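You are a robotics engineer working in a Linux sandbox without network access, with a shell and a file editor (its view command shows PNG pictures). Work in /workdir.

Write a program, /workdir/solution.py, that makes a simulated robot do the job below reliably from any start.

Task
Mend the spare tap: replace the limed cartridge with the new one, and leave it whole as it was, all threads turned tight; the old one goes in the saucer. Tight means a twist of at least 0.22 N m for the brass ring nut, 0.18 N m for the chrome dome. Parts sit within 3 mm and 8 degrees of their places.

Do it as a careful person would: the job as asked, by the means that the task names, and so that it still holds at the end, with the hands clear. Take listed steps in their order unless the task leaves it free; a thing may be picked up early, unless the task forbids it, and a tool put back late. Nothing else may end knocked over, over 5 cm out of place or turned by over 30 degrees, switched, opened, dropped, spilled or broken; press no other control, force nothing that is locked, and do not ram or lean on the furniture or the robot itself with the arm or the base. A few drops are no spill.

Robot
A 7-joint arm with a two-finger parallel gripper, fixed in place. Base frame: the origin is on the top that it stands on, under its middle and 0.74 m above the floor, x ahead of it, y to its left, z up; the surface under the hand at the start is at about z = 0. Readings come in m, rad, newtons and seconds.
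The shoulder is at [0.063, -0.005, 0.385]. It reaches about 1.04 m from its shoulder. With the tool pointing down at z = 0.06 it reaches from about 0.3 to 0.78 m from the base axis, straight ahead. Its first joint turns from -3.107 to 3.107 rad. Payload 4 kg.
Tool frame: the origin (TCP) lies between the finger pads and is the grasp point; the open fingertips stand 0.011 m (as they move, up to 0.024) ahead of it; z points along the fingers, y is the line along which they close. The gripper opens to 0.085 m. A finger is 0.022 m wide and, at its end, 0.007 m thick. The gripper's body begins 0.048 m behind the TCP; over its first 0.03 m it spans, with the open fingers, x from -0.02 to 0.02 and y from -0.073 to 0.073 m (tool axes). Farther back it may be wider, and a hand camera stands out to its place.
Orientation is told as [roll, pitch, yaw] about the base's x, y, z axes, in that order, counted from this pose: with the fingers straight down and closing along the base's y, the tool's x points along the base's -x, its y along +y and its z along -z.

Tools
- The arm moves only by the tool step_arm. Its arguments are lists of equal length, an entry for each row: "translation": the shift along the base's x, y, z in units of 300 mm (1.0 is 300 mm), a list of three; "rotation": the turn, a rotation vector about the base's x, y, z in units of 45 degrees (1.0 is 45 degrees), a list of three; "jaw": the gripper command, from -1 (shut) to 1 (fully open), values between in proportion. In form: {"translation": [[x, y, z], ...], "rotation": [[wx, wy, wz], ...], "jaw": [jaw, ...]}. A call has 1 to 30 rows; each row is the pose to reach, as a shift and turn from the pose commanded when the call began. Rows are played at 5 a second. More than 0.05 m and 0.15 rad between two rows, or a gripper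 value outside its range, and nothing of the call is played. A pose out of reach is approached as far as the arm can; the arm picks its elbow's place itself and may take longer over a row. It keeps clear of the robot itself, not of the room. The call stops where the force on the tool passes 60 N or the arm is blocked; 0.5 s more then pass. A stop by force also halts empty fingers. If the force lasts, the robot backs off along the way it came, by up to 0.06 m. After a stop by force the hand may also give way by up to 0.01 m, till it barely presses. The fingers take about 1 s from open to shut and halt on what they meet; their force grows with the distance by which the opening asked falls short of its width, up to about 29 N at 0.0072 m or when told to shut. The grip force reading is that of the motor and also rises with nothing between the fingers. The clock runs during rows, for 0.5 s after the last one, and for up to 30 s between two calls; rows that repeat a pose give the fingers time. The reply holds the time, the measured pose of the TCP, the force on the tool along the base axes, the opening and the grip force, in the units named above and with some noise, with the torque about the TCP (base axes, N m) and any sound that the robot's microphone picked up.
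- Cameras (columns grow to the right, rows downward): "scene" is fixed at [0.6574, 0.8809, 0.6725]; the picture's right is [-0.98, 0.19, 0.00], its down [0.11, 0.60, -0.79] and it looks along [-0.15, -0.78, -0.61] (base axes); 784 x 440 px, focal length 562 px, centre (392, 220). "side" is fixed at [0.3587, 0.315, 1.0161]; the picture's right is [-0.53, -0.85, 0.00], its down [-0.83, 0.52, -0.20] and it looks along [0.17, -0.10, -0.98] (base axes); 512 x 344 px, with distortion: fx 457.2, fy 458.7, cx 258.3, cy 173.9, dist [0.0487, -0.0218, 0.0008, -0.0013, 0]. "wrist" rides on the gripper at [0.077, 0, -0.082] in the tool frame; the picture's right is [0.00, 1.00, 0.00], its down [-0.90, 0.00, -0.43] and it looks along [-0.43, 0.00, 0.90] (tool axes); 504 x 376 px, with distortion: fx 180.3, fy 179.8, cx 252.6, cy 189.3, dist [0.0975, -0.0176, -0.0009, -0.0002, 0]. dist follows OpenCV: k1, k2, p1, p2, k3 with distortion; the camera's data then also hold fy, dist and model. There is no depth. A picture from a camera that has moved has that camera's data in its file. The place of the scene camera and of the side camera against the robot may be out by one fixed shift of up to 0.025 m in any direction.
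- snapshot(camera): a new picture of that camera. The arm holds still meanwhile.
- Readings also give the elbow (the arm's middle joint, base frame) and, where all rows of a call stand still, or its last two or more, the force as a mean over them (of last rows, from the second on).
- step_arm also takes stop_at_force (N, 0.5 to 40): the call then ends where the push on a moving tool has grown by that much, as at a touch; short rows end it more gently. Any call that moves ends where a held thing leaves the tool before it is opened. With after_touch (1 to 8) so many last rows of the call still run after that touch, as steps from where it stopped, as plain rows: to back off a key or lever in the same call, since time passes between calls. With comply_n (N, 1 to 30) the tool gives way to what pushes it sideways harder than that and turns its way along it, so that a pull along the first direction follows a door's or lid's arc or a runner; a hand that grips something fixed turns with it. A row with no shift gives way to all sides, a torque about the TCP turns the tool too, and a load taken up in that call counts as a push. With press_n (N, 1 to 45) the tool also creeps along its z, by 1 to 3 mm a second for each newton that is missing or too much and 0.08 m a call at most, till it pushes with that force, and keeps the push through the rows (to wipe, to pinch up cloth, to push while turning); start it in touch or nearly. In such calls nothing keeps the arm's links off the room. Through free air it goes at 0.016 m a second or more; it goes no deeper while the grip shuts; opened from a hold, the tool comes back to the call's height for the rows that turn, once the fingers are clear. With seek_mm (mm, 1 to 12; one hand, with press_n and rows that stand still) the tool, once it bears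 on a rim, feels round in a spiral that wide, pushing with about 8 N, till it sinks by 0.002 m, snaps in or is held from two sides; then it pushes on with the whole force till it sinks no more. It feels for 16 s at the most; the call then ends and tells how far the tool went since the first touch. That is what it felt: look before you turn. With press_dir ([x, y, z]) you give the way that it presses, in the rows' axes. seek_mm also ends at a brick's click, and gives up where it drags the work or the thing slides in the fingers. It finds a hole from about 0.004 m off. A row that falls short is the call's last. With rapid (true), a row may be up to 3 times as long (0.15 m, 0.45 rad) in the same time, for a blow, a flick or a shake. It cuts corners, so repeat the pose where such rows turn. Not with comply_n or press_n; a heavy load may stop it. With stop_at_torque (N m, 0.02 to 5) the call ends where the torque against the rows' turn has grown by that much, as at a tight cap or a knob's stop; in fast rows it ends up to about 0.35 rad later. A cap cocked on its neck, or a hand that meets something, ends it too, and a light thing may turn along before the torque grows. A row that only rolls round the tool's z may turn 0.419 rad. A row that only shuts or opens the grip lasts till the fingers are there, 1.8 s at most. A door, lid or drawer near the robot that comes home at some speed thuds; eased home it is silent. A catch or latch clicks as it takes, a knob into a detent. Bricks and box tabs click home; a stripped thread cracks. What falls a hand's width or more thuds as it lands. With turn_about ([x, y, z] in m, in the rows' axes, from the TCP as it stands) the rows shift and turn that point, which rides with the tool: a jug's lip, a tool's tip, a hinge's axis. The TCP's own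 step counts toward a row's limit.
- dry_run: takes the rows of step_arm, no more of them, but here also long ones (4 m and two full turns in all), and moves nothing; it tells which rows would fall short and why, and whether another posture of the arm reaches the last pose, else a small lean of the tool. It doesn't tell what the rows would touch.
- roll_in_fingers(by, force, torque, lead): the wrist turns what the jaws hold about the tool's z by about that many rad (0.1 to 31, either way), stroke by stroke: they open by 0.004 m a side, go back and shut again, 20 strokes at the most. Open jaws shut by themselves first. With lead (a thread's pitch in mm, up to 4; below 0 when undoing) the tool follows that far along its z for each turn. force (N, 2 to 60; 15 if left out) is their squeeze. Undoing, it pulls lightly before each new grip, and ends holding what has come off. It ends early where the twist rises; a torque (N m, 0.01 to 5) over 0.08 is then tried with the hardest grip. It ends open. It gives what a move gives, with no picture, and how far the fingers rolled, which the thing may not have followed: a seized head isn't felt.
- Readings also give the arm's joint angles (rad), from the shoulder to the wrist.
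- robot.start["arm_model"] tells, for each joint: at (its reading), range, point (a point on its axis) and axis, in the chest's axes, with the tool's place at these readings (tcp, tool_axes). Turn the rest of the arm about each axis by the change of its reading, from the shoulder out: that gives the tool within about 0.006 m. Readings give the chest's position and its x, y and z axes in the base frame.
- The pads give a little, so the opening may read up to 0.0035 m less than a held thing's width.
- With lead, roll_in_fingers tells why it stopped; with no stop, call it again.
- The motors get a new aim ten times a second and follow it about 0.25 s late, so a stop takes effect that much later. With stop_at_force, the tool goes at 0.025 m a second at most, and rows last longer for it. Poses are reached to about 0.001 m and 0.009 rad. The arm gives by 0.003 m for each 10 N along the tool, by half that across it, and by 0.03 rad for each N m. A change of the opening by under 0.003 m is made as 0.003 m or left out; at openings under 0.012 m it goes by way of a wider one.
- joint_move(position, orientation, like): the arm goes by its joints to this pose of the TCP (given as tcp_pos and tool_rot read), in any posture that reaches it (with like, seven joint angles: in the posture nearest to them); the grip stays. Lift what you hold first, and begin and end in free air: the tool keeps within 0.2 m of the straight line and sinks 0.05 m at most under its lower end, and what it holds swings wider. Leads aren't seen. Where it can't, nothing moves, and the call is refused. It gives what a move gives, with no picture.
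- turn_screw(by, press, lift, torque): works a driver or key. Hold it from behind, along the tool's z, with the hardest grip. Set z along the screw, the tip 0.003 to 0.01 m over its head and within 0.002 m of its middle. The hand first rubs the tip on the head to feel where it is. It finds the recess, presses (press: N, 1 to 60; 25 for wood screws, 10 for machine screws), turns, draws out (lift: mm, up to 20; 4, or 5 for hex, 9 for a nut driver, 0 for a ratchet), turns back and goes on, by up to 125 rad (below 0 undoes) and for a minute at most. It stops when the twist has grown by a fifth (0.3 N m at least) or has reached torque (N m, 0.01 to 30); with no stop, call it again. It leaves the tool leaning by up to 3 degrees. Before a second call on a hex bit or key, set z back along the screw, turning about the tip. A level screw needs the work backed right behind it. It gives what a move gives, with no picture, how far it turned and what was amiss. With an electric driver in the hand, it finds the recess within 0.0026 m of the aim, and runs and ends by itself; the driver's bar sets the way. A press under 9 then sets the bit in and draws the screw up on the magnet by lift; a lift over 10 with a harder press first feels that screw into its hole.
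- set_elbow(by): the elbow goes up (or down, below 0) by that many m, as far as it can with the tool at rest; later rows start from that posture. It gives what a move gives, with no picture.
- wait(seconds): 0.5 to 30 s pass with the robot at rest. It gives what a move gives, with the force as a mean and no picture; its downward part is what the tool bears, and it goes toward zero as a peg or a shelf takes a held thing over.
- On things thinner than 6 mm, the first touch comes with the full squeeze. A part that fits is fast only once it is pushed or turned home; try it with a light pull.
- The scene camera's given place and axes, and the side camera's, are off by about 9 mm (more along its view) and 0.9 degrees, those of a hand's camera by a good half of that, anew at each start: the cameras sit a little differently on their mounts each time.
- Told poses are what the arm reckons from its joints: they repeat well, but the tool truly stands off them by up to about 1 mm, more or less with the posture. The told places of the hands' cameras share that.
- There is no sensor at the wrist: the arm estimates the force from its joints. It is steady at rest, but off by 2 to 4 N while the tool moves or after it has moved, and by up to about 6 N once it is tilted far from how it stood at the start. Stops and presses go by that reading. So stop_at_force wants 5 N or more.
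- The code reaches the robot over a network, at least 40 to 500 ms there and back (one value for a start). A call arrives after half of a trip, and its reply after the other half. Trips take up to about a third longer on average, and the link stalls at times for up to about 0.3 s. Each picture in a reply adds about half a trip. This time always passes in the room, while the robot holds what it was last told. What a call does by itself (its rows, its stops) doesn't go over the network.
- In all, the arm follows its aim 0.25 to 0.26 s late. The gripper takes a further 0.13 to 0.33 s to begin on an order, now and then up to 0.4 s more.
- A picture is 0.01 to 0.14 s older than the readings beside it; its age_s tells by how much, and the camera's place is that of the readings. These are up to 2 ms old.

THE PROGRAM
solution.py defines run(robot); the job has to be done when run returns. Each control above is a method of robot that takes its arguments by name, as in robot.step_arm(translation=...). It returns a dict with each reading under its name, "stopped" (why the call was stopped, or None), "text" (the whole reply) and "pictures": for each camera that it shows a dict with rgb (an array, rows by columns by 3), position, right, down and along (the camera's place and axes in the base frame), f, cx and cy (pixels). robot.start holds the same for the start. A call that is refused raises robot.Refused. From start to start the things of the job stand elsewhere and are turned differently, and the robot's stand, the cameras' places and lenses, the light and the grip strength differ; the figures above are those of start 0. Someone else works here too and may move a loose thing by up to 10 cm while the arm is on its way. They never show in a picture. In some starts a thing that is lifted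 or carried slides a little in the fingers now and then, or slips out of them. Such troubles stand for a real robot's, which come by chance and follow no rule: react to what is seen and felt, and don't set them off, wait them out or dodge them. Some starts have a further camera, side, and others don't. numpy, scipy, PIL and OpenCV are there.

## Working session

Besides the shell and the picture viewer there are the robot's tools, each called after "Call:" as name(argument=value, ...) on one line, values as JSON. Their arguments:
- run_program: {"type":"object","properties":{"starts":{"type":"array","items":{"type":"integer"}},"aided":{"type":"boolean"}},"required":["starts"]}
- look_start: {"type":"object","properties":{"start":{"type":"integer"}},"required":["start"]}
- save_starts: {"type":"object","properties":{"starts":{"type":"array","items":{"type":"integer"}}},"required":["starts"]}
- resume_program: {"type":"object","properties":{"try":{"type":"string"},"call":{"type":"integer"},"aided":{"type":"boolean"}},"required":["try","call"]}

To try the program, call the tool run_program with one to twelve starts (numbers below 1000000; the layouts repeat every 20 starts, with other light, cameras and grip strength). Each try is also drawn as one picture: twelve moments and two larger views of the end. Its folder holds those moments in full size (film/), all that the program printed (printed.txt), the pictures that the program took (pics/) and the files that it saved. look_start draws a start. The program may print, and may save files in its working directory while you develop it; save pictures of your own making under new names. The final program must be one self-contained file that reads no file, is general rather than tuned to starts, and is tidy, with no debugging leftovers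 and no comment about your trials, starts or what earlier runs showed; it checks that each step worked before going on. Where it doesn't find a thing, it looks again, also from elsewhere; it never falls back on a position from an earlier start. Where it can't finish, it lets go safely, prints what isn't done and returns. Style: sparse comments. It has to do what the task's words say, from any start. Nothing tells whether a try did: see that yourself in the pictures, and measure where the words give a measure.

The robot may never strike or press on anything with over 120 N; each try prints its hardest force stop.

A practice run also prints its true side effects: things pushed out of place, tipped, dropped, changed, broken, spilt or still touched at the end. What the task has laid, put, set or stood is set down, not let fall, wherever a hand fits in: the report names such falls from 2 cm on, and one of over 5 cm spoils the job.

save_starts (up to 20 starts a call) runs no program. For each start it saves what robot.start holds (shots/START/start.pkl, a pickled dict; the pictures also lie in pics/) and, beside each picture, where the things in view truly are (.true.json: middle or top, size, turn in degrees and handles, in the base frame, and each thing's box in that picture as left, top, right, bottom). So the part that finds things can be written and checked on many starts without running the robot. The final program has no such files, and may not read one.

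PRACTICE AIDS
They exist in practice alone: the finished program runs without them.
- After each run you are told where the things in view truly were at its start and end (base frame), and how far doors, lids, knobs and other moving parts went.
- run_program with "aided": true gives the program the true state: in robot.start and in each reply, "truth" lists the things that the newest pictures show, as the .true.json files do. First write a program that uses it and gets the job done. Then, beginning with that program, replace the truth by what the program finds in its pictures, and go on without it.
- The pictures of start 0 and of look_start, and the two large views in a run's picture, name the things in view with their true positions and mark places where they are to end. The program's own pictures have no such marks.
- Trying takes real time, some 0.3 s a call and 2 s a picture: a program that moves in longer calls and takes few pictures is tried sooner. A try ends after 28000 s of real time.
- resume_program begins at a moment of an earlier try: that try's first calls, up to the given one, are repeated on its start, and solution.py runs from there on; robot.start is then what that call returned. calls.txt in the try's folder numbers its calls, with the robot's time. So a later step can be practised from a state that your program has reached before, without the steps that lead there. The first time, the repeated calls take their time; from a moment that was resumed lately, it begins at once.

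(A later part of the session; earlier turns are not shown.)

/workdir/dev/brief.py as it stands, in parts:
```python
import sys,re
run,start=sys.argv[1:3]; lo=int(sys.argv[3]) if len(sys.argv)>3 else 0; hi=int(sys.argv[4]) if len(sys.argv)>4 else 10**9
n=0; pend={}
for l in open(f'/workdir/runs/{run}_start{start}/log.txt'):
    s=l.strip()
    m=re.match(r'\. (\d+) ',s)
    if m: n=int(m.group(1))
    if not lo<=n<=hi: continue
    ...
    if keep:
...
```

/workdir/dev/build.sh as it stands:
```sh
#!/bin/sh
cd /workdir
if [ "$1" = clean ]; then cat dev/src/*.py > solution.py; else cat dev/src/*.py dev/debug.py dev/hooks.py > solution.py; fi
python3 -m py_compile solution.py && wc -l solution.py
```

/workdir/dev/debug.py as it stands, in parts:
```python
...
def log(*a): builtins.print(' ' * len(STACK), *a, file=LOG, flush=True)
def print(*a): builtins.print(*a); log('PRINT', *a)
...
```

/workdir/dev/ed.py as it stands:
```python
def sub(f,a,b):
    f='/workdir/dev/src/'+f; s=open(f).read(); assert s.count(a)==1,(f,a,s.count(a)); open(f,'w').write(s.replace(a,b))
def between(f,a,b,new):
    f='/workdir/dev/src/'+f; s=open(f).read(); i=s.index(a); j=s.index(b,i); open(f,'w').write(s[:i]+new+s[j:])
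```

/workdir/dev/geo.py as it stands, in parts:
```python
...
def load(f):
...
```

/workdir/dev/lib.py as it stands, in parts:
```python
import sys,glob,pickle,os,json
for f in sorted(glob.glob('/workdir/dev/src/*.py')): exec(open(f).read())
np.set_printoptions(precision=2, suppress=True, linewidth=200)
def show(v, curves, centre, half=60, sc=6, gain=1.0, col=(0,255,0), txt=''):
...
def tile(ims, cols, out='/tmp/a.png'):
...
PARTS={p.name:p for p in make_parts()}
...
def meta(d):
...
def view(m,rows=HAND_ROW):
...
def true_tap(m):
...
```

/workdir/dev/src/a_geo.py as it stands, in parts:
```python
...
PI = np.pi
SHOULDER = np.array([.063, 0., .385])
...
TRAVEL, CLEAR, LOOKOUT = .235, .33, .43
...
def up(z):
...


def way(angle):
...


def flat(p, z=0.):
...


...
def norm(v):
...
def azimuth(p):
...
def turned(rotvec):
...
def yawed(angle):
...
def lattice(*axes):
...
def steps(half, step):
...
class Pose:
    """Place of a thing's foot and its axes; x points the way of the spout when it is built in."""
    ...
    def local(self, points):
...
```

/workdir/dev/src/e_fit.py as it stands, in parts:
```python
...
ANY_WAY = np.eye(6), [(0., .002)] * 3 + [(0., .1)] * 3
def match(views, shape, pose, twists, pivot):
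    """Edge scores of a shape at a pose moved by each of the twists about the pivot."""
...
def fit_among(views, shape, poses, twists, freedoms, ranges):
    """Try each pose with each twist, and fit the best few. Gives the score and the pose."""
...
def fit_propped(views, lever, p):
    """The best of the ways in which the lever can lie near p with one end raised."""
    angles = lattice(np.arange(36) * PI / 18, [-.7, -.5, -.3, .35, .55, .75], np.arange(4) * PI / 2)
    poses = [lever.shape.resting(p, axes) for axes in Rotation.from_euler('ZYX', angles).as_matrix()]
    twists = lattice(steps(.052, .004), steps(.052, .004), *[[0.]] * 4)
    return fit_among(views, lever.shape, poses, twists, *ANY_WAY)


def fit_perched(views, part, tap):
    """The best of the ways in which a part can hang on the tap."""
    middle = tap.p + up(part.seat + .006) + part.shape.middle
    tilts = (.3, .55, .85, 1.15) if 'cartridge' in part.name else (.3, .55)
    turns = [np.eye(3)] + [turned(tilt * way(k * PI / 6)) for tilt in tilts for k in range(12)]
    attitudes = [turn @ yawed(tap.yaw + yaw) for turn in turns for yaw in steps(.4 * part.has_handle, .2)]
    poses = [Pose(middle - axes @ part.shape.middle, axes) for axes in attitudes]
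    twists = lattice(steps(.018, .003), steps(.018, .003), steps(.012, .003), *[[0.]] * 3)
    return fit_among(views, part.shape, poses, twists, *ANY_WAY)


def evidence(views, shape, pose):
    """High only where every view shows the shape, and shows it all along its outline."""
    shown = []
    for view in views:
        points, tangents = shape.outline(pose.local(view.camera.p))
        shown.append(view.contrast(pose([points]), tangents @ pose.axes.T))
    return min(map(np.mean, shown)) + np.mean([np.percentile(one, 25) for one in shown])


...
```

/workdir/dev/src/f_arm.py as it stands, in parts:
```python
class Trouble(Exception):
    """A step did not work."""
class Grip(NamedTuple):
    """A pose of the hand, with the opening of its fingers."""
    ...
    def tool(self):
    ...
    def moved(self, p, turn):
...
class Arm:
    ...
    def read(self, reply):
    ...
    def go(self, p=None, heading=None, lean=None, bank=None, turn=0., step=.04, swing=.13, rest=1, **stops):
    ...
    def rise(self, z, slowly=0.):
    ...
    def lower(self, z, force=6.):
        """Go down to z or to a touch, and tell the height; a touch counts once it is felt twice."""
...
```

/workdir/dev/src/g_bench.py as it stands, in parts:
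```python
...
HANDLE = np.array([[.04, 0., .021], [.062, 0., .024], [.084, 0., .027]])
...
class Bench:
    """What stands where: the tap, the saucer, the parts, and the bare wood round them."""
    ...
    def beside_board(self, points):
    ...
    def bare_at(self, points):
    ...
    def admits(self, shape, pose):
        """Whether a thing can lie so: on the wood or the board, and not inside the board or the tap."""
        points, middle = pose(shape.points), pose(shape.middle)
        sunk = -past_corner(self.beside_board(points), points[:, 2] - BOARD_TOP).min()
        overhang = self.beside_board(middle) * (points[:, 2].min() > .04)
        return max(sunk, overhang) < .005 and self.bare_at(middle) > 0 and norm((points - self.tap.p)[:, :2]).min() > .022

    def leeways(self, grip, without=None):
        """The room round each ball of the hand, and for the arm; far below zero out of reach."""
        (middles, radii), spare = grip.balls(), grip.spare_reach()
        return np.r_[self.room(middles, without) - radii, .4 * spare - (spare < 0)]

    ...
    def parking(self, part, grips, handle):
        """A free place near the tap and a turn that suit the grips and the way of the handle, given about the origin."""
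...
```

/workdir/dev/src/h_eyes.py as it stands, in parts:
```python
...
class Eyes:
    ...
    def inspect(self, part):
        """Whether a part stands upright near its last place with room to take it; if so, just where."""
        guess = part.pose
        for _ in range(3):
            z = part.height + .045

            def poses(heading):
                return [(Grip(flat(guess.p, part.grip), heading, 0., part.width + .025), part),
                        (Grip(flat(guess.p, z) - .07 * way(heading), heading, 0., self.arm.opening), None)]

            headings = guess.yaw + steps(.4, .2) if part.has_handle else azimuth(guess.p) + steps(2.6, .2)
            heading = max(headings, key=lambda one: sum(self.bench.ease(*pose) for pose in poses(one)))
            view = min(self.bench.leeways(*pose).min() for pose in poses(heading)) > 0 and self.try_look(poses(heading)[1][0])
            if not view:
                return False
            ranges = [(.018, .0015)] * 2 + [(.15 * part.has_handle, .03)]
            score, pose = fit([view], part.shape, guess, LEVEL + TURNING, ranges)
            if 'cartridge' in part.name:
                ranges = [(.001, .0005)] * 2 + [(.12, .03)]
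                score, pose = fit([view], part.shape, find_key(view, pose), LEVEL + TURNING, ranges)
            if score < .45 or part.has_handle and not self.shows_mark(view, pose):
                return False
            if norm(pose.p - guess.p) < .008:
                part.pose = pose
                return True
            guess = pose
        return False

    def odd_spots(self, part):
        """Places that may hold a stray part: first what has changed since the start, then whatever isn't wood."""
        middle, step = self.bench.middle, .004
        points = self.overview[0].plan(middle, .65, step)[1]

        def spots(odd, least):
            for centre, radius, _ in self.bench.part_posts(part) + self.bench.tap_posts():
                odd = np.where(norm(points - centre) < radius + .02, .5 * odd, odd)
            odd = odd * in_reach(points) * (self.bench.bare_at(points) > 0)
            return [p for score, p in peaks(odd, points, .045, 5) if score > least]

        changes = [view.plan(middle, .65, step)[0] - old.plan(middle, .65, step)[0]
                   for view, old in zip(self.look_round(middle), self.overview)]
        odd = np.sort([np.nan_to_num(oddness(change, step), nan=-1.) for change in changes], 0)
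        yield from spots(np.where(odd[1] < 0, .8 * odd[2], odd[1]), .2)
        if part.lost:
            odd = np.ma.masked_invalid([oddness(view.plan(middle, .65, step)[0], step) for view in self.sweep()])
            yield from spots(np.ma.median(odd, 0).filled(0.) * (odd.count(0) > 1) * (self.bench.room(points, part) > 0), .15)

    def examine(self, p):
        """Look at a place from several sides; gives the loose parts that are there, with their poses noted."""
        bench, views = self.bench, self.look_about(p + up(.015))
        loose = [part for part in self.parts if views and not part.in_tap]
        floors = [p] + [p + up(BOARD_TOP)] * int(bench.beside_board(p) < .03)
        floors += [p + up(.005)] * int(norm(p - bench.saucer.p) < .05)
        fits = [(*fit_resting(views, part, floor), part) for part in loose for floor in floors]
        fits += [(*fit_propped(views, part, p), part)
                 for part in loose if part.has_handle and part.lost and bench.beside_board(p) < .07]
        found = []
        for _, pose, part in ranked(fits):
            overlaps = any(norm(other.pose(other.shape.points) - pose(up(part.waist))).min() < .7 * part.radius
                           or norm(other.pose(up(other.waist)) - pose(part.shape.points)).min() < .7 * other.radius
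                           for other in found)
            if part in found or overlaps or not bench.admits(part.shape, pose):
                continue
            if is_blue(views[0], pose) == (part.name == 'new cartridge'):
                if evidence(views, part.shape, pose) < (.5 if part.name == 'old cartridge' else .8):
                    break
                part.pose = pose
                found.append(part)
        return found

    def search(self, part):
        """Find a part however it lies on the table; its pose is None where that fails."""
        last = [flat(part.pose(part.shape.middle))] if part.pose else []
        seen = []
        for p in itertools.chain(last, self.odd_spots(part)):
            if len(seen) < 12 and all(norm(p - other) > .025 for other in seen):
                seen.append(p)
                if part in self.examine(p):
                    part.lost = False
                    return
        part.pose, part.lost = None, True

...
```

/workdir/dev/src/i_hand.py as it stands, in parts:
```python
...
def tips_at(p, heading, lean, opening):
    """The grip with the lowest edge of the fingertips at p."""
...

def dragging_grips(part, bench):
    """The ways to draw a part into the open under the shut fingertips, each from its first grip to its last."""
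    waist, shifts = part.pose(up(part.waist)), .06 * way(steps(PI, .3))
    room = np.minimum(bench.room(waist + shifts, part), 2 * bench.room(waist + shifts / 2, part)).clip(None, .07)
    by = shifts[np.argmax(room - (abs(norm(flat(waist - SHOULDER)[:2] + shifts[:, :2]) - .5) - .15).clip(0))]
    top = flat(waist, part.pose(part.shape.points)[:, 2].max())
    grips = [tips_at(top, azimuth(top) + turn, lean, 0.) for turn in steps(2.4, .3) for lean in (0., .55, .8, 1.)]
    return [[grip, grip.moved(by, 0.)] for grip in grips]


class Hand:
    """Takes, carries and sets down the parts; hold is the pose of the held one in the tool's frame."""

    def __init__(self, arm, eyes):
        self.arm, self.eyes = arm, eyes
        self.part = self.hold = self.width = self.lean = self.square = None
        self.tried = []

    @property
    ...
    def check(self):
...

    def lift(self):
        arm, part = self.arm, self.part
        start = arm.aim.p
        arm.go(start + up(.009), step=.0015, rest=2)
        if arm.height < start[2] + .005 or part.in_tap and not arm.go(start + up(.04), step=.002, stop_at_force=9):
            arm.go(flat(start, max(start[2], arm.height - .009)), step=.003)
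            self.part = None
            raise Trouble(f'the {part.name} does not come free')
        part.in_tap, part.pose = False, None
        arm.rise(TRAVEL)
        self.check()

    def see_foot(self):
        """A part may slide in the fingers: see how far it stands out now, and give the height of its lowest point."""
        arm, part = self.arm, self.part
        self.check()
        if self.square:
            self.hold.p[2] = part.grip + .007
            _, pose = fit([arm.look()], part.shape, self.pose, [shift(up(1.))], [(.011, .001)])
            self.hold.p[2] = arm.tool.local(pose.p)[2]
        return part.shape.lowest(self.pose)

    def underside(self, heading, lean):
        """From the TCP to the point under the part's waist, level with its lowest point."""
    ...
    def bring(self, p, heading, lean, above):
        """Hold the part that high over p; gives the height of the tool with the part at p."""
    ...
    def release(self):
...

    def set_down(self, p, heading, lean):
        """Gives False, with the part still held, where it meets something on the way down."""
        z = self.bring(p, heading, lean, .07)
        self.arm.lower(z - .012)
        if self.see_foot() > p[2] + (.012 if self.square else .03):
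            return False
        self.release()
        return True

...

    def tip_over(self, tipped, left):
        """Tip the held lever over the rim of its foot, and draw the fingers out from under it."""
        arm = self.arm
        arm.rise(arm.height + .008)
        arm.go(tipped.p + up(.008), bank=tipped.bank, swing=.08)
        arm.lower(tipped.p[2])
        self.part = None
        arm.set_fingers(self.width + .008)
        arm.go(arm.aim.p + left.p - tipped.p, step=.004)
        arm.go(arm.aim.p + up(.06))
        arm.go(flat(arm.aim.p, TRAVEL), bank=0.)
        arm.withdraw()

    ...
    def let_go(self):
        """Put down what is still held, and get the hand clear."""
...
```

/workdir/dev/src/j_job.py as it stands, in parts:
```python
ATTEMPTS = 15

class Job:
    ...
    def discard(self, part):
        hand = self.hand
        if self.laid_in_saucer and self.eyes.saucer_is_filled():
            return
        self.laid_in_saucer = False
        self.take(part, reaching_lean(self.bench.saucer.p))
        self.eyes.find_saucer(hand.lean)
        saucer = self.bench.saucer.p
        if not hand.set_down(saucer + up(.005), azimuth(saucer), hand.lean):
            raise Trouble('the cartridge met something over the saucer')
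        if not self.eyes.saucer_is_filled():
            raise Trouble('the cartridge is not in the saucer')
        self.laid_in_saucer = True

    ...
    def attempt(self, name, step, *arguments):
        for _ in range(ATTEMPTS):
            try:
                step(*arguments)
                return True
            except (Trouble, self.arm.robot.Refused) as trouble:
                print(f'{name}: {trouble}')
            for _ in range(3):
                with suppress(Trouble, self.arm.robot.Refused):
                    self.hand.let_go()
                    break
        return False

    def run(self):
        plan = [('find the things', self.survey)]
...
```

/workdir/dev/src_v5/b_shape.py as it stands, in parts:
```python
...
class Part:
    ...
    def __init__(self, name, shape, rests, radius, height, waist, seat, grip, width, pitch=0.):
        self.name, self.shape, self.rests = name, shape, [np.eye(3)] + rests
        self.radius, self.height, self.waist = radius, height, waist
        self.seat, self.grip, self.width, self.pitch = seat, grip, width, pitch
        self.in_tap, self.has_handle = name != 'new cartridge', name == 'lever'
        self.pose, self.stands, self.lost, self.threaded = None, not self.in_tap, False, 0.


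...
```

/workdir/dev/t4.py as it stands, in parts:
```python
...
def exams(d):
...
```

```bash
cd /workdir; python3 - <<'E'
import re,glob
for d in sorted(glob.glob('runs/036*'))+sorted(glob.glob('runs/033*')):
    L=open(d+'/log.txt').read().split('\n'); T={}
    for i,l in enumerate(L):
        m=re.match(r' *TRUTH (held)? ?(.*?) (\(.*\))$',l)
        if m: T[m[2].strip()]=eval(m[3])
        m=re.match(r' *> rearrange \( (.*?)\)',l)
        if m: part={'lever':'chrome lever','dome':'chrome dome','nut':'brass ring nut','old cartridge':'limed cartridge','new cartridge':'new cartridge'}[m[1]]
        if '> drag' in l:
            g=re.findall(r'G\((\S+) (\S+) (\S+) h(\S+) l(\S+)',l); A=dict(T); end=''; B=dict(T); n=0
            for k in L[i+1:i+80]:
                m=re.match(r' *TRUTH (held)? ?(.*?) (\(.*\))$',k)
                if m: B[m[2].strip()]=eval(m[3])
                if 'PRINT' in k: end=k.strip()[6:50]
                if '< examine' in k or '< inspect' in k: break
            import numpy as np
            mv={n[:12]:(np.round(np.subtract(B[n][0],A[n][0])*1000).astype(int).tolist(),B[n][2]) for n in B if n in A and np.linalg.norm(np.subtract(B[n][0],A[n][0]))>.003 and n!='scrap'}
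            print(d[5:].replace('start',''),part[-6:],A[part][0],A[part][2],'at',[round(float(x),3) for x in g[0][:3]],'l',g[0][4],'by',[round((float(b)-float(a))*1000) for a,b in zip(g[0][:2],g[1][:2])],mv,end)
E
```

```text
036_81 e dome [0.734, -0.215, 0.024] 0 at [0.733, -0.213, 0.069] l 0.55 by [-59, 8] {'chrome dome': ([-122, 3, 36], 24), 'saucer': ([-35, -5, 0], 0)} 
036_82  lever [0.58, 0.126, 0.06] 176 at [0.602, 0.157, 0.096] l 1.00 by [37, 47] {'chrome lever': ([21, 18, 0], 176)} 
036_82  lever [0.601, 0.144, 0.06] 176 at [0.615, 0.167, 0.096] l 1.00 by [22, 56] {'chrome lever': ([44, 34, -12], 128)} 
036_87  lever [0.507, 0.295, 0.14] 36 at [0.467, -0.016, 0.063] l 1.00 by [-54, 26] {'new cartridg': ([-73, 31, 0], 0)} 
036_92  lever [0.696, 0.526, 0.016] 0 at [0.702, 0.49, 0.055] l 0.80 by [-54, -26] {'chrome lever': ([-52, -22, 0], 0)} 
036_93  lever [0.62, 0.109, 0.012] 176 at [0.586, 0.084, 0.052] l 0.80 by [-54, -26] {'chrome lever': ([-52, -25, 0], 176)} 
036_93  lever [0.659, 0.179, 0.012] 176 at [0.675, 0.202, 0.05] l 0.80 by [-30, -52] {'spare tap bo': ([-4, -3, 0], 0), 'chrome dome': ([-6, -2, 0], 0), 'chrome lever': ([-30, -47, 0], 175), 'brass ring n': ([-7, -1, 0], 0), 'limed cartri': ([-7, -1, 0], 0)} 
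036_93  lever [0.629, 0.132, 0.012] 175 at [0.639, 0.156, 0.048] l 1.00 by [-30, -52] {} 
036_93  lever [0.629, 0.132, 0.012] 175 at [0.64, 0.151, 0.048] l 1.00 by [-30, -52] {} 
036_94  lever [0.627, 0.309, 0.061] 90 at [0.601, 0.285, 0.113] l 0.00 by [22, -56] {'chrome lever': ([39, -23, -45], 90)} 
036_94  lever [0.666, 0.286, 0.016] 90 at [0.638, 0.264, 0.065] l 0.00 by [-14, -58] {'chrome lever': ([17, -61, 0], 0)} 
036_94  lever [0.576, 0.118, 0.012] 176 at [0.592, 0.144, 0.048] l 1.00 by [-59, 9] {'chrome lever': ([-64, 10, 0], 176)} 
033_63  lever [0.553, 0.561, 0.012] 176 at [0.577, 0.529, 0.05] l 0.80 by [-54, -26] {'chrome lever': ([-51, -21, 0], 176)} 
033_63  lever [0.702, 0.381, 0.016] 90 at [0.68, 0.41, 0.067] l 0.55 by [-54, -26] {'chrome lever': ([-23, -9, 0], 0), 'saucer': ([-4, -4, 0], 0)} 
033_63  lever [0.679, 0.372, 0.016] 0 at [0.651, 0.392, 0.057] l 0.55 by [-54, -26] {'chrome lever': ([-50, -23, 0], 0)} 
033_65 ng nut [-0.1, 0.579, 0.01] 0 at [0.073, 0.238, 0.069] l 1.00 by [-30, 52] {} fit the nut: the move was stopped (out of re
033_70 tridge [0.674, 0.302, 0.017] 90 at [0.647, 0.309, 0.06] l 1.00 by [-44, 41] {'limed cartri': ([-44, 42, -1], 90)} 
033_72 ng nut [0.659, 0.53, 0.024] 90 at [0.651, 0.527, 0.071] l 0.80 by [-44, -41] {'brass ring n': ([-14, -11, -14], 0)} 
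033_76 tridge [0.618, 0.247, 0.017] 90 at [0.62, 0.234, 0.061] l 0.00 by [4, 60] {'limed cartri': ([6, 61, -1], 90)} 
033_77 ng nut [0.469, 0.276, 0.157] 46 at [0.4, 0.241, 0.07] l 0.00 by [-54, 26] {} 
033_77 ng nut [0.469, 0.276, 0.157] 46 at [0.393, 0.248, 0.071] l 0.80 by [-54, 26] {} fit the nut: the move was stopped (out of re
033_77 ng nut [0.469, 0.276, 0.157] 46 at [0.4, 0.245, 0.07] l 0.00 by [-59, 8] {} 
033_79 e dome [0.948, 0.266, 0.027] 90 at [0.647, 0.491, 0.078] l 0.80 by [-54, -26] {'spare tap le': ([-3, 19, 0], 0)} 
```

```bash
cd /workdir; n=$(grep -n "> drag" runs/036_start87/log.txt | cut -d: -f1); sed -n "$((n-26)),${n}p" runs/036_start87/log.txt | grep -v "step_arm\|joint_move" | cut -c1-140; python3 dev/brief.py 036 93 480 800 | cut -c1-170 | head -50
```

```text
    pic 132
    pic 133
    pic 134
    pic 135
    > examine ( [ 0.518  -0.0287  0.    ])
     pic 136
     pic 137
     pic 138
     < fit_resting (0.7198 P(0.4833 -0.0369 0.0205 y40.2 t90)) cpu 22.3
     < fit_resting (0.4511 P(0.5296 -0.0168 0.0000 y-2.1 t0)) cpu 5.8
     < evidence 0.8000 cpu 0.0
    < examine (lever) cpu 28.3
   > rearrange ( lever)
    > drag ( G(0.4674 -0.0161 0.0632 h-0.97 l1.00 o0.000 b0.00) G(0.4132 0.0096 0.0632 h-0.97 l1.00 o0.000 b0.00))
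518 < examine (lever)
518 > drag ( G(0.6755 0.2019 0.0504 h0.62 l0.80 o0.000 b0.00) G(0.6452 0.1501 0.0504 h0.62 l0.80 o0.000 b0.00))
      T  spare tap body ([0.579, 0.224, 0.067], -128.0, 0)
      T  chrome dome ([0.55, 0.187, 0.137], -128.0, 0)
      T  chrome lever ([0.629, 0.132, 0.012], 51.0, 175)
      T  brass ring nut ([0.549, 0.188, 0.134], -128.0, 0)
      T  limed cartridge ([0.548, 0.187, 0.139], -128.0, 0)
544 < examine (lever)
544 > drag ( G(0.6387 0.1558 0.0480 h0.26 l1.00 o0.000 b0.00) G(0.6084 0.1040 0.0480 h0.26 l1.00 o0.000 b0.00))
567 < examine (lever)
567 > drag ( G(0.6396 0.1515 0.0480 h0.56 l1.00 o0.000 b0.00) G(0.6093 0.0997 0.0480 h0.56 l1.00 o0.000 b0.00))
592 < examine (lever)
592 > close_on ( lever G(0.6275 0.1283 0.0260 h0.90 l0.00 o0.029 b0.00) 0.2350)
599 PRINT fetch: the fingers met something over the lever
613 < examine (lever)
613 > close_on ( lever G(0.6535 0.1645 0.0282 h-1.84 l0.30 o0.062 b0.00) 0.2350)
618 PRINT fetch: the fingers met something over the lever
632 < examine (lever)
632 > close_on ( lever G(0.6546 0.1671 0.0284 h1.29 l-0.45 o0.062 b0.00) 0.2350)
642 PRINT fetch: the fingers met something over the lever
656 < examine (lever)
656 > close_on ( lever G(0.6271 0.1281 0.0260 h-2.24 l0.00 o0.029 b0.00) 0.2350)
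661 PRINT fetch: the fingers met something over the lever
```

```bash
cd /workdir; cat > /tmp/s.py <<'E'
exec(open('/workdir/dev/lib.py').read())
ims=[]
M=meta('runs/036_start87')
for k in (136,137,138): ims.append(show(view(M[k-1],376),[],np.array([.5,-.02,.02]),half=110,sc=2,gain=1.2))
M=meta('runs/036_start93')
for k in (-5,-3,-1): ims.append(show(view(M[k],376),[],np.array([.63,.14,.02]),half=110,sc=2,gain=1.2))
tile(ims,3)
m=pickle.load(open('runs/036_start87/meta.pkl','rb')); b=Bench.__new__(Bench); b.bare=m['bare']; b.middle=m['middle']
print([b.bare_at(np.array(p)) for p in ([.4833,-.0369,0],[.475,-.028,0],[.518,-.0287,0])])
E
python3 /tmp/s.py
```

```text
[np.float32(0.0), np.float32(0.005), np.float32(0.010984499)]
```

View /tmp/a.png

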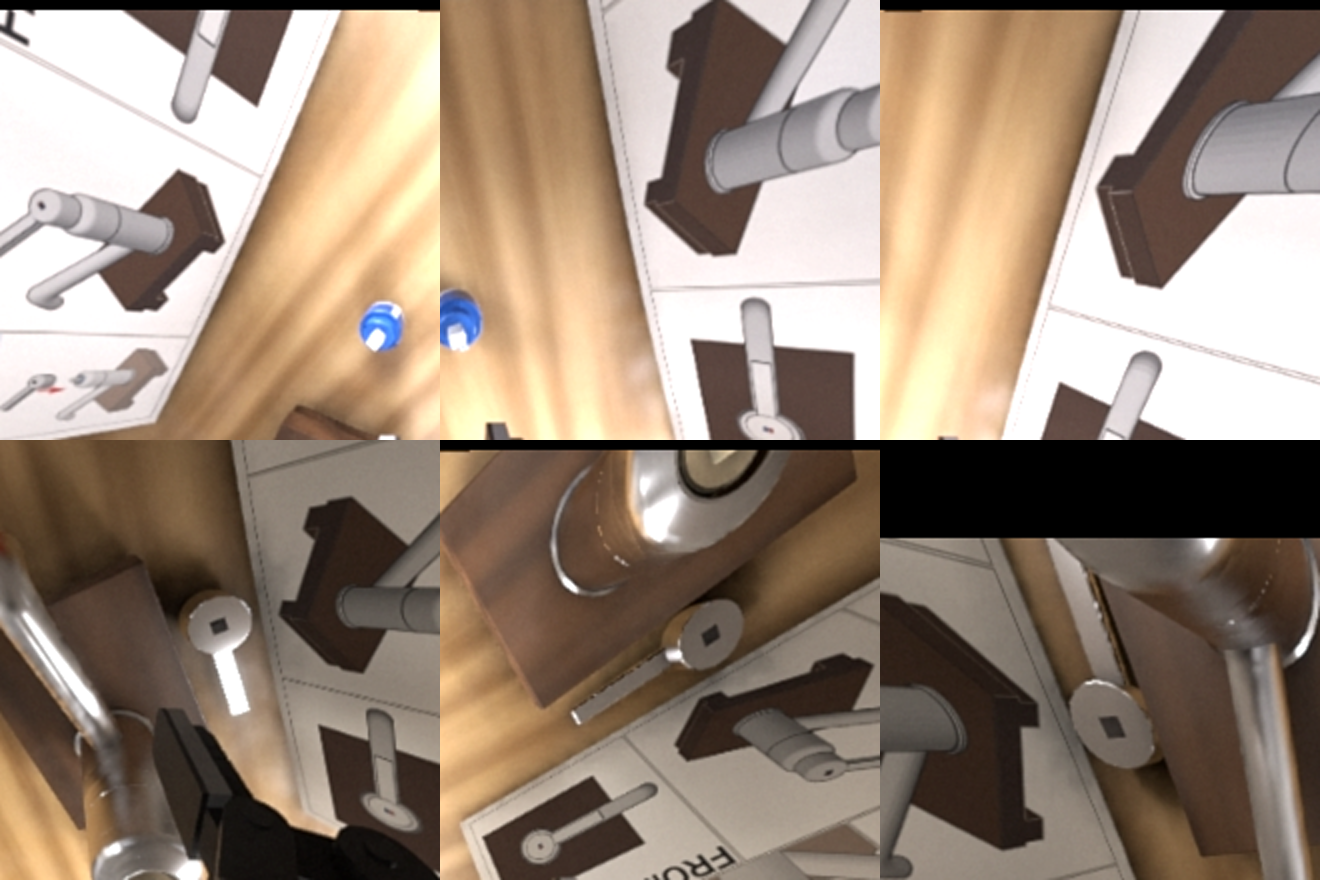

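```bash
cd /workdir; f(){ awk -v a=$2 -v b=$3 '/^ *\. [0-9]+ /{n=$2} n>=a&&n<=b' runs/036_start$1/log.txt | grep "examine\|evidence\|PRINT\|fit_\|search_tap" | sed 's/cpu.*//; s/fit_resting//; s/^ *//' | tr '\n' ' ' | sed 's/> examine/\n&/g' | cut -c1-330 | head -$4; }; f 82 60 200 8; echo; echo 86; grep "TRUTH.*lever" runs/036_start86/log.txt | grep "150)"; n=$(grep -n "TRUTH.*lever.*150)" runs/036_start86/log.txt | head -1 | cut -d: -f1); tail -n +$n runs/036_start86/log.txt | grep "examine\|evidence\|PRINT\|fit_res" | sed 's/cpu.*//; s/fit_resting//; s/^ *//' | tr '\n' ' ' | sed 's/> examine/\n&/g' | cut -c1-200 | head -14
```

```text
< fit_board (P(0.5901 0.0798 0.0000 y42.8 t0) [0.1911 0.3756 0.3405 0.4092])  > search_tap ( lever) > fit_board ( P(0.5901 0.0798 0.0000 y42.8 t0) 0.0100) < fit_board (P(0.5899 0.0797 0.0000 y42.9 t0) [0.2326 0.3509 0.3479 0.3949])  < fit_perched (0.6494 P(0.5679 0.0680 0.1544 y38.7 t38))  < evidence 0.3916  
> examine ( [0.5793 0.1177 0.    ]) <  (0.6189 P(0.5419 0.0781 0.0205 y26.3 t90))  <  (1.1436 P(0.6112 0.1462 0.0719 y-145.3 t176))  <  (0.4290 P(0.5816 0.0932 0.0170 y-151.6 t90))  <  (0.4347 P(0.5388 0.0861 0.0645 y36.7 t90))  < evidence 1.1831  < examine (lever)  
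> examine ( [0.6104 0.1456 0.    ]) <  (0.6745 P(0.5767 0.1001 0.0205 y29.8 t90))  <  (1.1225 P(0.6299 0.1674 0.0719 y-139.7 t176))  <  (0.4451 P(0.5581 0.1060 0.0170 y56.4 t90))  <  (0.4823 P(0.6053 0.1365 0.0645 y-140.6 t90))  < evidence 1.2261  < examine (lever)  
> examine ( [0.629  0.1667 0.    ]) <  (0.4948 P(0.6581 0.2014 0.0000 y-110.7 t0))  <  (0.4619 P(0.5792 0.2093 0.0680 y-144.0 t90))  <  (0.3800 P(0.6792 0.1439 0.0170 y159.8 t90))  <  (0.3042 P(0.6690 0.1686 0.0645 y163.1 t90))  < examine ()  
> examine ( [0.6593 0.1977 0.    ]) <  (0.6312 P(0.6579 0.1981 0.0244 y-89.5 t176))  <  (0.4997 P(0.5977 0.1693 0.0170 y-24.3 t90))  < examine ()  
> examine ( [0.5833 0.1217 0.    ]) <  (0.4013 P(0.6297 0.0726 0.0244 y77.3 t176))  <  (0.5009 P(0.5692 0.1157 0.0680 y-114.0 t90))  <  (0.3060 P(0.6265 0.0813 0.0170 y-175.0 t90))  <  (0.3536 P(0.5474 0.0615 0.0645 y43.5 t90))  < evidence 0.1754  < examine ()  PRINT fetch: the lever was not found > search_tap ( lever) > fit_boa

86
 TRUTH  chrome lever ([0.634, 0.408, 0.03], 124.0, 150)
       TRUTH held chrome lever ([0.407, 0.306, 0.322], -152.0, 150)
< evidence 0.4181  
> examine ( [0.361 0.113 0.   ]) <  (0.4949 P(0.3810 0.0811 0.0205 y-81.6 t90))  <  (0.4716 P(0.3658 0.0463 0.0170 y79.3 t90))  < evidence 0.2947  < examine ()  
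> examine ( [0.613 0.449 0.   ]) <  (0.8983 P(0.6094 0.4379 0.0000 y-49.2 t0))  <  (0.4408 P(0.5997 0.4249 0.0170 y47.0 t90))  < evidence 0.6863  < examine ()  
> examine ( [0.669 0.397 0.   ]) <  (0.7740 P(0.6178 0.4327 0.0000 y-51.9 t0))  <  (0.8661 P(0.6183 0.4275 0.0050 y-50.5 t0))  <  (0.5406 P(0.6816 0.4172 0.0170 y-140.9 t90))  <  (0.5212 P(0.6829 0.41
> examine ( [0.373 0.157 0.   ]) <  (0.4849 P(0.3594 0.1097 0.0205 y-94.0 t90))  <  (0.3172 P(0.3843 0.1083 0.0170 y20.1 t90))  < evidence 0.2269  < examine ()  
> examine ( [0.505 0.205 0.   ]) <  (0.7190 P(0.4965 0.2038 0.0205 y53.0 t90))  <  (0.6065 P(0.4397 0.1837 0.0680 y65.6 t90))  <  (0.4969 P(0.4790 0.2164 0.0170 y-31.5 t90))  <  (0.5611 P(0.4857 0.174
> examine ( [0.361 0.113 0.   ]) <  (0.4681 P(0.3825 0.1141 0.0205 y-95.4 t90))  <  (0.4749 P(0.3659 0.0460 0.0170 y79.6 t90))  < evidence 0.3661  < examine ()  
> examine ( [0.613 0.449 0.   ]) <  (0.8456 P(0.6101 0.4381 0.0000 y-49.6 t0))  <  (0.4763 P(0.6017 0.4231 0.0170 y56.2 t90))  < evidence 0.5962  < examine ()  
> examine ( [0.669 0.397 0.   ]) <  (0.7853 P(0.6181 0.4294 0.0000 y-50.9 t0))  <  (0.8714 P(0.6178 0.4276 0.0050 y-50.0 t0))  <  (0.5411 P(0.6759 0.4245 0.0170 y-139.5 t90))  <  (0.5198 P(0.6802 0.41
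> examine ( [0.4939 0.4444 0.    ]) <  (1.3282 P(0.4910 0.4376 0.0244 y35.7 t176))  <  (0.3661 P(0.4861 0.4241 0.0170 y75.7 t90))  < evidence 2.2552  < examine (lever)  
> examine ( [0.3727 0.2834 0.    ]) <  (0.9654 P(0.3722 0.2828 0.0244 y30.9 t176))  <  (0.3777 P(0.4151 0.3170 0.0170 y-149.1 t90))  < evidence 1.4255  < examine (lever)  
> examine ( [0.4844 0.4767 0.    ]) <  (0.8700 P(0.4941 0.4574 0.0205 y-45.9 t90))  <  (0.3631 P(0.4905 0.4776 0.0170 y-38.2 t90))  < evidence 0.9656  < examine (lever)  
> examine ( [0.3924 0.2593 0.    ]) <  (0.9798 P(0.3944 0.2748 0.0205 y172.9 t90))  <  (0.3998 P(0.4225 0.2674 0.0170 y176.3 t90))  < evidence 1.3805  < examine (lever)  
> examine ( [0.3925 0.2595 0.    ]) <  (0.7813 P(0.3938 0.2994 0.0000 y-170.4 t0))  <  (0.3314 P(0.3871 0.2061 0.0170 y164.7 t90))  < evidence 0.8307  < examine (lever)  < evidence 1.4815  
```

```bash
cd /workdir; python3 - <<'E'
exec(open('dev/ed.py').read())
sub('e_fit.py',"[-.7, -.5, -.3, .35, .55, .75]","[-1.1, -.9, -.7, -.5, -.3, .35, .55, .75]")
between('g_bench.py','        return max(sunk, overhang)','\n    def leeways','''        x, y, z = self.tap.local(points).T
        in_tap = np.hypot(x, y).min() < .022 or np.mean((x > 0) & (x < .16) & (abs(y) < .012) & (z > .085)) > .1
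        return max(sunk, overhang) < .005 and not in_tap and np.mean(self.bare_at(points) > 0) > .8
''')
E
cat > dev/t6.py <<'E'
exec(open('/workdir/dev/t4.py').read().split("def work")[0])
def bench(d):
    m=pickle.load(open(d+'/meta.pkl','rb')); b=Bench.__new__(Bench); b.tap=Pose(*m['tap']); b.saucer=Pose(m['saucer']); b.bare=m['bare']; b.middle=m['middle']; b.parts=[]; return b
def work(a):
    d,p,pics=a; M=meta(d); views=[view(M[k-1]) for k in pics]; part=PARTS['lever']; b=bench(d)
    s,pose=fit_propped(views,part,p); t=M[pics[0]-1]['truth']['chrome lever']; err=norm(pose([.0365,0,.016])-t['centre'])
    return d[-2:],pics[0],'d%.0f'%(100*norm(flat(p-t['centre']))),'ev',round(float(evidence(views,part.shape,pose)),2),'err %.0f'%(err*1000),'t',round(np.degrees(pose.tilt)),t['tilt'],'adm',b.admits(part.shape,pose),'wood %.2f'%np.mean(b.bare_at(pose(part.shape.points))>0)
if __name__=='__main__':
    J=[]
    for s,lo,hi in ((82,2,9),(84,4,10),(86,3,8),(87,0,40),(88,0,6)):
        d='runs/036_start%d'%s; seen=[]
        for p,pics in exams(d)[lo:hi]:
            if all(norm(p-q)>.02 for q in seen) and len(seen)<7: seen.append(p); J.append((d,p,pics))
    print(len(J))
    for r in Pool(2).imap(work,J): print(*r,flush=True)
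E
OMP_NUM_THREADS=1 timeout 575 python3 dev/t6.py
```

```text
23
82 33 d2 ev 1.0 err 1 t 127 128 adm True wood 1.00
82 39 d2 ev 1.48 err 2 t 129 128 adm True wood 1.00
82 42 d8 ev 0.5 err 138 t 54 128 adm False wood 1.00
82 76 d49 ev 0.71 err 413 t 52 128 adm False wood 0.56
84 52 d2 ev 0.56 err 9 t 142 58 adm True wood 1.00
84 55 d6 ev 0.47 err 7 t 128 58 adm True wood 1.00
84 58 d11 ev 0.39 err 153 t 81 58 adm True wood 1.00
84 61 d3 ev 0.63 err 12 t 129 58 adm False wood 1.00
86 46 d40 ev 0.38 err 434 t 90 150 adm True wood 1.00
86 49 d5 ev 1.66 err 0 t 155 150 adm True wood 1.00
86 52 d4 ev 2.28 err 2 t 153 150 adm True wood 1.00
86 55 d36 ev 0.43 err 431 t 95 150 adm True wood 1.00
86 58 d24 ev 0.75 err 210 t 98 150 adm False wood 1.00
87 27 d4 ev 0.34 err 109 t 84 36 adm False wood 1.00
87 30 d5 ev 0.28 err 130 t 89 36 adm False wood 1.00
87 61 d32 ev 1.14 err 318 t 107 36 adm False wood 0.50
87 65 d45 ev 0.99 err 451 t 32 36 adm False wood 0.08
87 67 d29 ev 1.12 err 304 t 106 36 adm False wood 0.55
87 139 d32 ev 0.53 err 319 t 96 36 adm False wood 0.49
```

```bash
cd /workdir; python3 - <<'E'
exec(open('dev/ed.py').read())
sub('e_fit.py',"lattice(np.arange(36) * PI / 18, [-1.1, -.9, -.7, -.5, -.3, .35, .55, .75], np.arange(4) * PI / 2)","lattice(np.arange(30) * PI / 15, [-1.1, -.85, -.6, -.35, .35, .6, .85], np.arange(8) * PI / 4)")
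sub('e_fit.py',"steps(.052, .004), steps(.052, .004)","steps(.048, .004), steps(.048, .004)")
s=open('dev/t6.py').read()
i=s.index("    J=[]"); j=s.index("    print(len(J))")
s=s[:i]+"""    J=[(d,p,pics) for d,ks in (('runs/036_start82',(33,39)),('runs/036_start84',(52,55,61)),('runs/036_start86',(49,52)),('runs/034_start88',(31,41,47))) for p,pics in exams(d) if pics[0] in ks]
    t0=time.time()
"""+s[j:]+"    print(time.time()-t0)\n"
open('dev/t6b.py','w').write(s)
E
OMP_NUM_THREADS=1 timeout 575 python3 dev/t6b.py
```

```text
10
82 33 d2 ev 0.72 err 2 t 127 128 adm True wood 1.00
82 39 d2 ev 1.3 err 2 t 125 128 adm True wood 1.00
84 52 d2 ev 0.84 err 30 t 128 58 adm False wood 1.00
84 55 d6 ev 0.57 err 25 t 59 58 adm False wood 1.00
84 61 d3 ev 0.77 err 37 t 120 58 adm False wood 1.00
86 49 d5 ev 1.96 err 1 t 154 150 adm True wood 1.00
86 52 d4 ev 1.78 err 2 t 143 150 adm True wood 1.00
88 31 d3 ev 0.54 err 13 t 101 92 adm True wood 1.00
88 41 d3 ev 0.65 err 61 t 77 92 adm False wood 1.00
88 47 d3 ev 0.52 err 15 t 100 92 adm True wood 1.00
381.0219292640686
```

```bash
cd /workdir; python3 - <<'E'
exec(open('dev/ed.py').read())
sub('e_fit.py',"lattice(np.arange(30) * PI / 15, [-1.1, -.85, -.6, -.35, .35, .6, .85], np.arange(8) * PI / 4)","lattice(np.arange(36) * PI / 18, [-1.1, -.9, -.7, -.5, -.3, .35, .55, .75], np.arange(4) * PI / 2)")
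sub('e_fit.py',"steps(.048, .004), steps(.048, .004)","steps(.052, .004), steps(.052, .004)")
between('e_fit.py','def fit_perched','def evidence','''def fit_perched(views, part, tap):
    """The best of the ways in which a part can hang on the tap; the lever may also reach over to the spout."""
    places = [[0., 0., .006]] + [[.033, 0., -.003]] * part.has_handle
    tilts = (.3, .55) if part.pitch else (.3, .55, .85, 1.15)
    turns = [np.eye(3)] + [turned(tilt * way(k * PI / 6)) for tilt in tilts for k in range(12)]
    attitudes = [tap.axes @ turn @ yawed(yaw) for turn in turns for yaw in steps(.3 * part.has_handle, .15)]
    middle = part.shape.middle
    poses = [Pose(tap(place) + up(part.seat) + middle - axes @ middle, axes) for place in places for axes in attitudes]
    twists = lattice(steps(.018, .003), steps(.018, .003), steps(.012, .003), *[[0.]] * 3)
    return fit_among(views, part.shape, poses, twists, *ANY_WAY)


''')
E
cat > dev/t7.py <<'E'
exec(open('/workdir/dev/lib.py').read())
import time
from multiprocessing import Pool
S=pickle.load(open('/tmp/tapsets.pkl','rb')); part=PARTS['lever']
def work(i):
    g=S[i]; views=[view(m) for m in g]; tap=true_tap(g[0]); t=g[0]['truth']['chrome lever']; c=np.array(t['centre']); t0=time.time()
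    s,pose=fit_perched(views,part,tap)
    return i,(tap.local(c)*1000).round(),t['tilt'],'ev',round(float(evidence(views,part.shape,pose)),2),'err %.0f'%(1000*norm(pose([.0365,0,.016])-c)),(tap.local(pose(part.shape.middle))*1000).round(),round(np.degrees(pose.tilt)),round(time.time()-t0)
if __name__=='__main__':
    for r in Pool(2).imap(work,[5,21,28,29,40,0,3,6,12,16,33,37,44,46]): print(*r,flush=True)
E
OMP_NUM_THREADS=1 timeout 575 python3 dev/t7.py
```

```text
5 [ 39.  -1. 167.] 23 ev 1.69 err 0 [  5.  -2. 180.] 22 48
21 [ 69.  -0. 140.] 35 ev 0.99 err 1 [ 38.   0. 160.] 36 50
28 [ 39.  -1. 164.] 26 ev 1.5 err 1 [  6.  -0. 180.] 26 48
29 [ 67.  -3. 140.] 36 ev 1.59 err 1 [ 37.  -3. 162.] 36 48
40 [ 26.   1. 146.] 79 ev 0.34 err 38 [ 28.  17. 158.] 23 49
0 [-40. 245.  16.] 0 ev 0.53 err 282 [  9.   5. 162.] 35 50
3 [ 71. 137.  16.] 0 ev 0.42 err 192 [  4.  -9. 163.] 47 51
6 [44. 41. 60.] 176 ev 0.37 err 80 [ 31.  14. 158.] 45 49
12 [ 135. -116.   16.] 0 ev 0.43 err 186 [ 33. -10. 159.] 19 55
16 [ 37. -76.  44.] 58 ev 0.34 err 130 [  9.   4. 164.] 30 55
33 [ 48. -34.  88.] 83 ev 0.36 err 65 [ 10.  -6. 164.] 36 61
37 [ 19. 266.  16.] 0 ev 0.49 err 298 [  9.  -5. 164.] 45 62
44 [ 96. -37.  61.] 90 ev 0.59 err 96 [ 11.  -3. 154.] 53 62
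46 [-107. -163.   12.] 176 ev 0.36 err 264 [  4.   9. 165.] 29 60
```

```bash
cd /workdir; python3 - <<'E'
exec(open('dev/ed.py').read())
sub('e_fit.py',"tilts = (.3, .55) if part.pitch else (.3, .55, .85, 1.15)","tilts = (.3, .55, .85, 1.15) if part.is_cartridge else (.3, .55)")
sub('b_shape.py',"""        self.in_tap, self.has_handle = name != 'new cartridge', name == 'lever'
        self.pose, self.stands, self.lost, self.threaded = None, not self.in_tap, False, 0.
""","""        self.has_handle, self.is_cartridge, self.is_new = name == 'lever', 'cartridge' in name, 'new' in name
        self.in_tap, self.stands = not self.is_new, self.is_new
        self.pose, self.misses, self.threaded = None, 0, 0.
""")
import re,glob
for f in glob.glob('dev/src/*.py'):
    s=open(f).read()
    s=s.replace("if 'cartridge' in part.name","if part.is_cartridge").replace("(part.name == 'new cartridge')","part.is_new")
    s=s.replace("part.lost = False","part.misses = 0").replace("part.pose, part.lost = None, True","part.pose, part.misses = None, part.misses + 1").replace("part.lost","part.misses")
    open(f,'w').write(s)
sub('h_eyes.py',"""        fits += [(*fit_propped(views, part, p), part)
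                 for part in loose if part.has_handle and part.misses and bench.beside_board(p) < .07]
""","""        fits += [(*fit_propped(views, part, p), part) for part in loose if part.has_handle and part.misses]
""")
sub('h_eyes.py',"(.5 if part.name == 'old cartridge' else .8)","(.5 if part.is_cartridge and not part.is_new else .8)")
between('i_hand.py','    def lift(self):','    def see_foot','''    def lift(self):
        arm, part = self.arm, self.part
        start, in_tap = arm.aim.p, part.in_tap
        part.in_tap, part.pose = False, None
        arm.go(start + up(.009), step=.0015, rest=2)
        if arm.height < start[2] + .005 or in_tap and not arm.go(start + up(.04), step=.002, stop_at_force=9):
            self.part, part.in_tap = None, in_tap
            arm.go(flat(start, max(start[2], arm.height - .009)), step=.003)
            raise Trouble(f'the {part.name} does not come free')
        arm.rise(TRAVEL)
        self.check()

''')
between('i_hand.py','    def set_down(self','    def tip_over','''    def touch_down(self, p, heading, lean):
        """Lower the part on to p; gives False where it meets something sooner."""
        z = self.bring(p, heading, lean, .07)
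        self.arm.lower(z - .012)
        return self.see_foot() < p[2] + (.012 if self.square else .03)

    def park(self, turn=0., later=()):
        """Set the part down in the open, with the hand leaning further by turn and with room for the later grips.

        These are told from the place under the part, with the hand's heading at zero.
        """
        bench, part, lean = self.eyes.bench, self.part, self.lean + turn
        grip = Grip(-self.underside(0., lean), 0., lean, self.width + .025)
        grips = [grip, grip._replace(p=grip.tool(up(-.04))), *later]
        p, heading = bench.parking(part, grips, -self.twist)
        if not self.touch_down(p, heading, lean):
            # Either the place is taken, or the part hangs askew and will touch as early elsewhere.
            bench.shunned.append(p)
            self.lift()
            self.touch_down(*bench.parking(part, grips, -self.twist), lean)
        self.release()

''')
sub('j_job.py',"""        if not hand.set_down(saucer + up(.005), azimuth(saucer), hand.lean):
            raise Trouble('the cartridge met something over the saucer')
""","""        if not hand.touch_down(saucer + up(.005), azimuth(saucer), hand.lean):
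            raise Trouble('the cartridge met something over the saucer')
        hand.release()
""")
between('i_hand.py','def dragging_grips','class Hand','''def dragging_grips(part, bench):
    """The ways to draw a part into the open under the shut fingertips, each from its first grip to its last."""
    waist, shifts = part.pose(up(part.waist)), .06 * way(steps(PI, .3))
    if norm(flat(waist - bench.saucer.p)) < .055:
        return []
    ends = part.pose([up(part.waist), HANDLE[-1] if part.has_handle else up(part.height)])
    room = np.min([bench.room(end + share * shifts, part) / share for end in ends for share in (.5, 1.)], 0)
    awkward = (abs(norm(flat(waist - SHOULDER) + shifts) - .5) - .15).clip(0)
    by = shifts[np.argmax(room.clip(None, .07) - awkward)]
    top = flat(waist, part.pose(part.shape.points)[:, 2].max())
    grips = [tips_at(top, azimuth(top) + turn, lean, 0.) for turn in steps(2.4, .3) for lean in (0., .55, .8, 1.)]
    return [[grip, grip.moved(by, 0.)] for grip in grips]


''')
sub('j_job.py',"""                    self.hand.let_go()
                    break
        return False""","""                    self.hand.let_go()
                    break
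            if any(part.misses >= SEARCHES for part in self.parts):
                break
        return False""")
sub('j_job.py',"ATTEMPTS = 15","ATTEMPTS, SEARCHES = 15, 4")
E
sed -n '/^def carrying_grips/,/^def righting/p' dev/src/i_hand.py; grep -n "set_down" dev/*.py dev/src/*.py | grep -v "^dev/exp\|aided1"
```

```text
def carrying_grips(part):
    """All the ways to take a part as it lies."""
    pose = part.pose
    axis, waist = bearing(pose.axes[:, 2]), pose(up(part.waist))
    if is_lying(pose):
        ways = [(pose(up(part.height / 2)), axis + PI / 2, part.height)]
        ways += [(waist, axis, 2 * part.radius)] * (not part.has_handle)
    else:
        twists = steps(.4, .2) if part.has_handle else steps(PI / 2, .26)
        ways = [(waist, pose.yaw + twist, 2 * part.radius) for twist in twists]
    if part.has_handle:
        ways += [(pose(point), pose.yaw, .002 if is_lying(pose) else .009) for point in HANDLE]
    floor = part.shape.lowest(pose)
    return [grip_on(middle, BOARD_TOP if middle[2] > BOARD_TOP else floor, heading + side, lean, width)
            for middle, heading, width in ways for side in (0, PI) for lean in (TURNING_LEAN, 0., .3, .55, .8)]


def righting_grips(part):
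dev/brief.py:11:    keep=re.match(r'PRINT|REFUSED|> (drag|tip_over|close_on|pick_off_tap|park )|< (examine|inspect|parking|search_tap)|< set_down False',s) or ("stopped in" in s and "force on the tool changed" not in s) or 'out of reach' in s or 'leant' in s
dev/events.py:8:        m=re.match(r' +> (grasp|lift|unscrew|insert|tighten|release|bring|set_down|fit_board|inspect|find_saucer|close_on|search)',l)
```

```bash
cd /workdir; sed -i 's/set_down/touch_down/' dev/brief.py dev/events.py; head -1 dev/hooks_drill.py > dev/hooks.py; cat dev/hooks.py; dev/build.sh; cp -r dev/src dev/src_v6
```

```text
before(Hand, 'let_go', extra_look('recover'))
1722 solution.py
```

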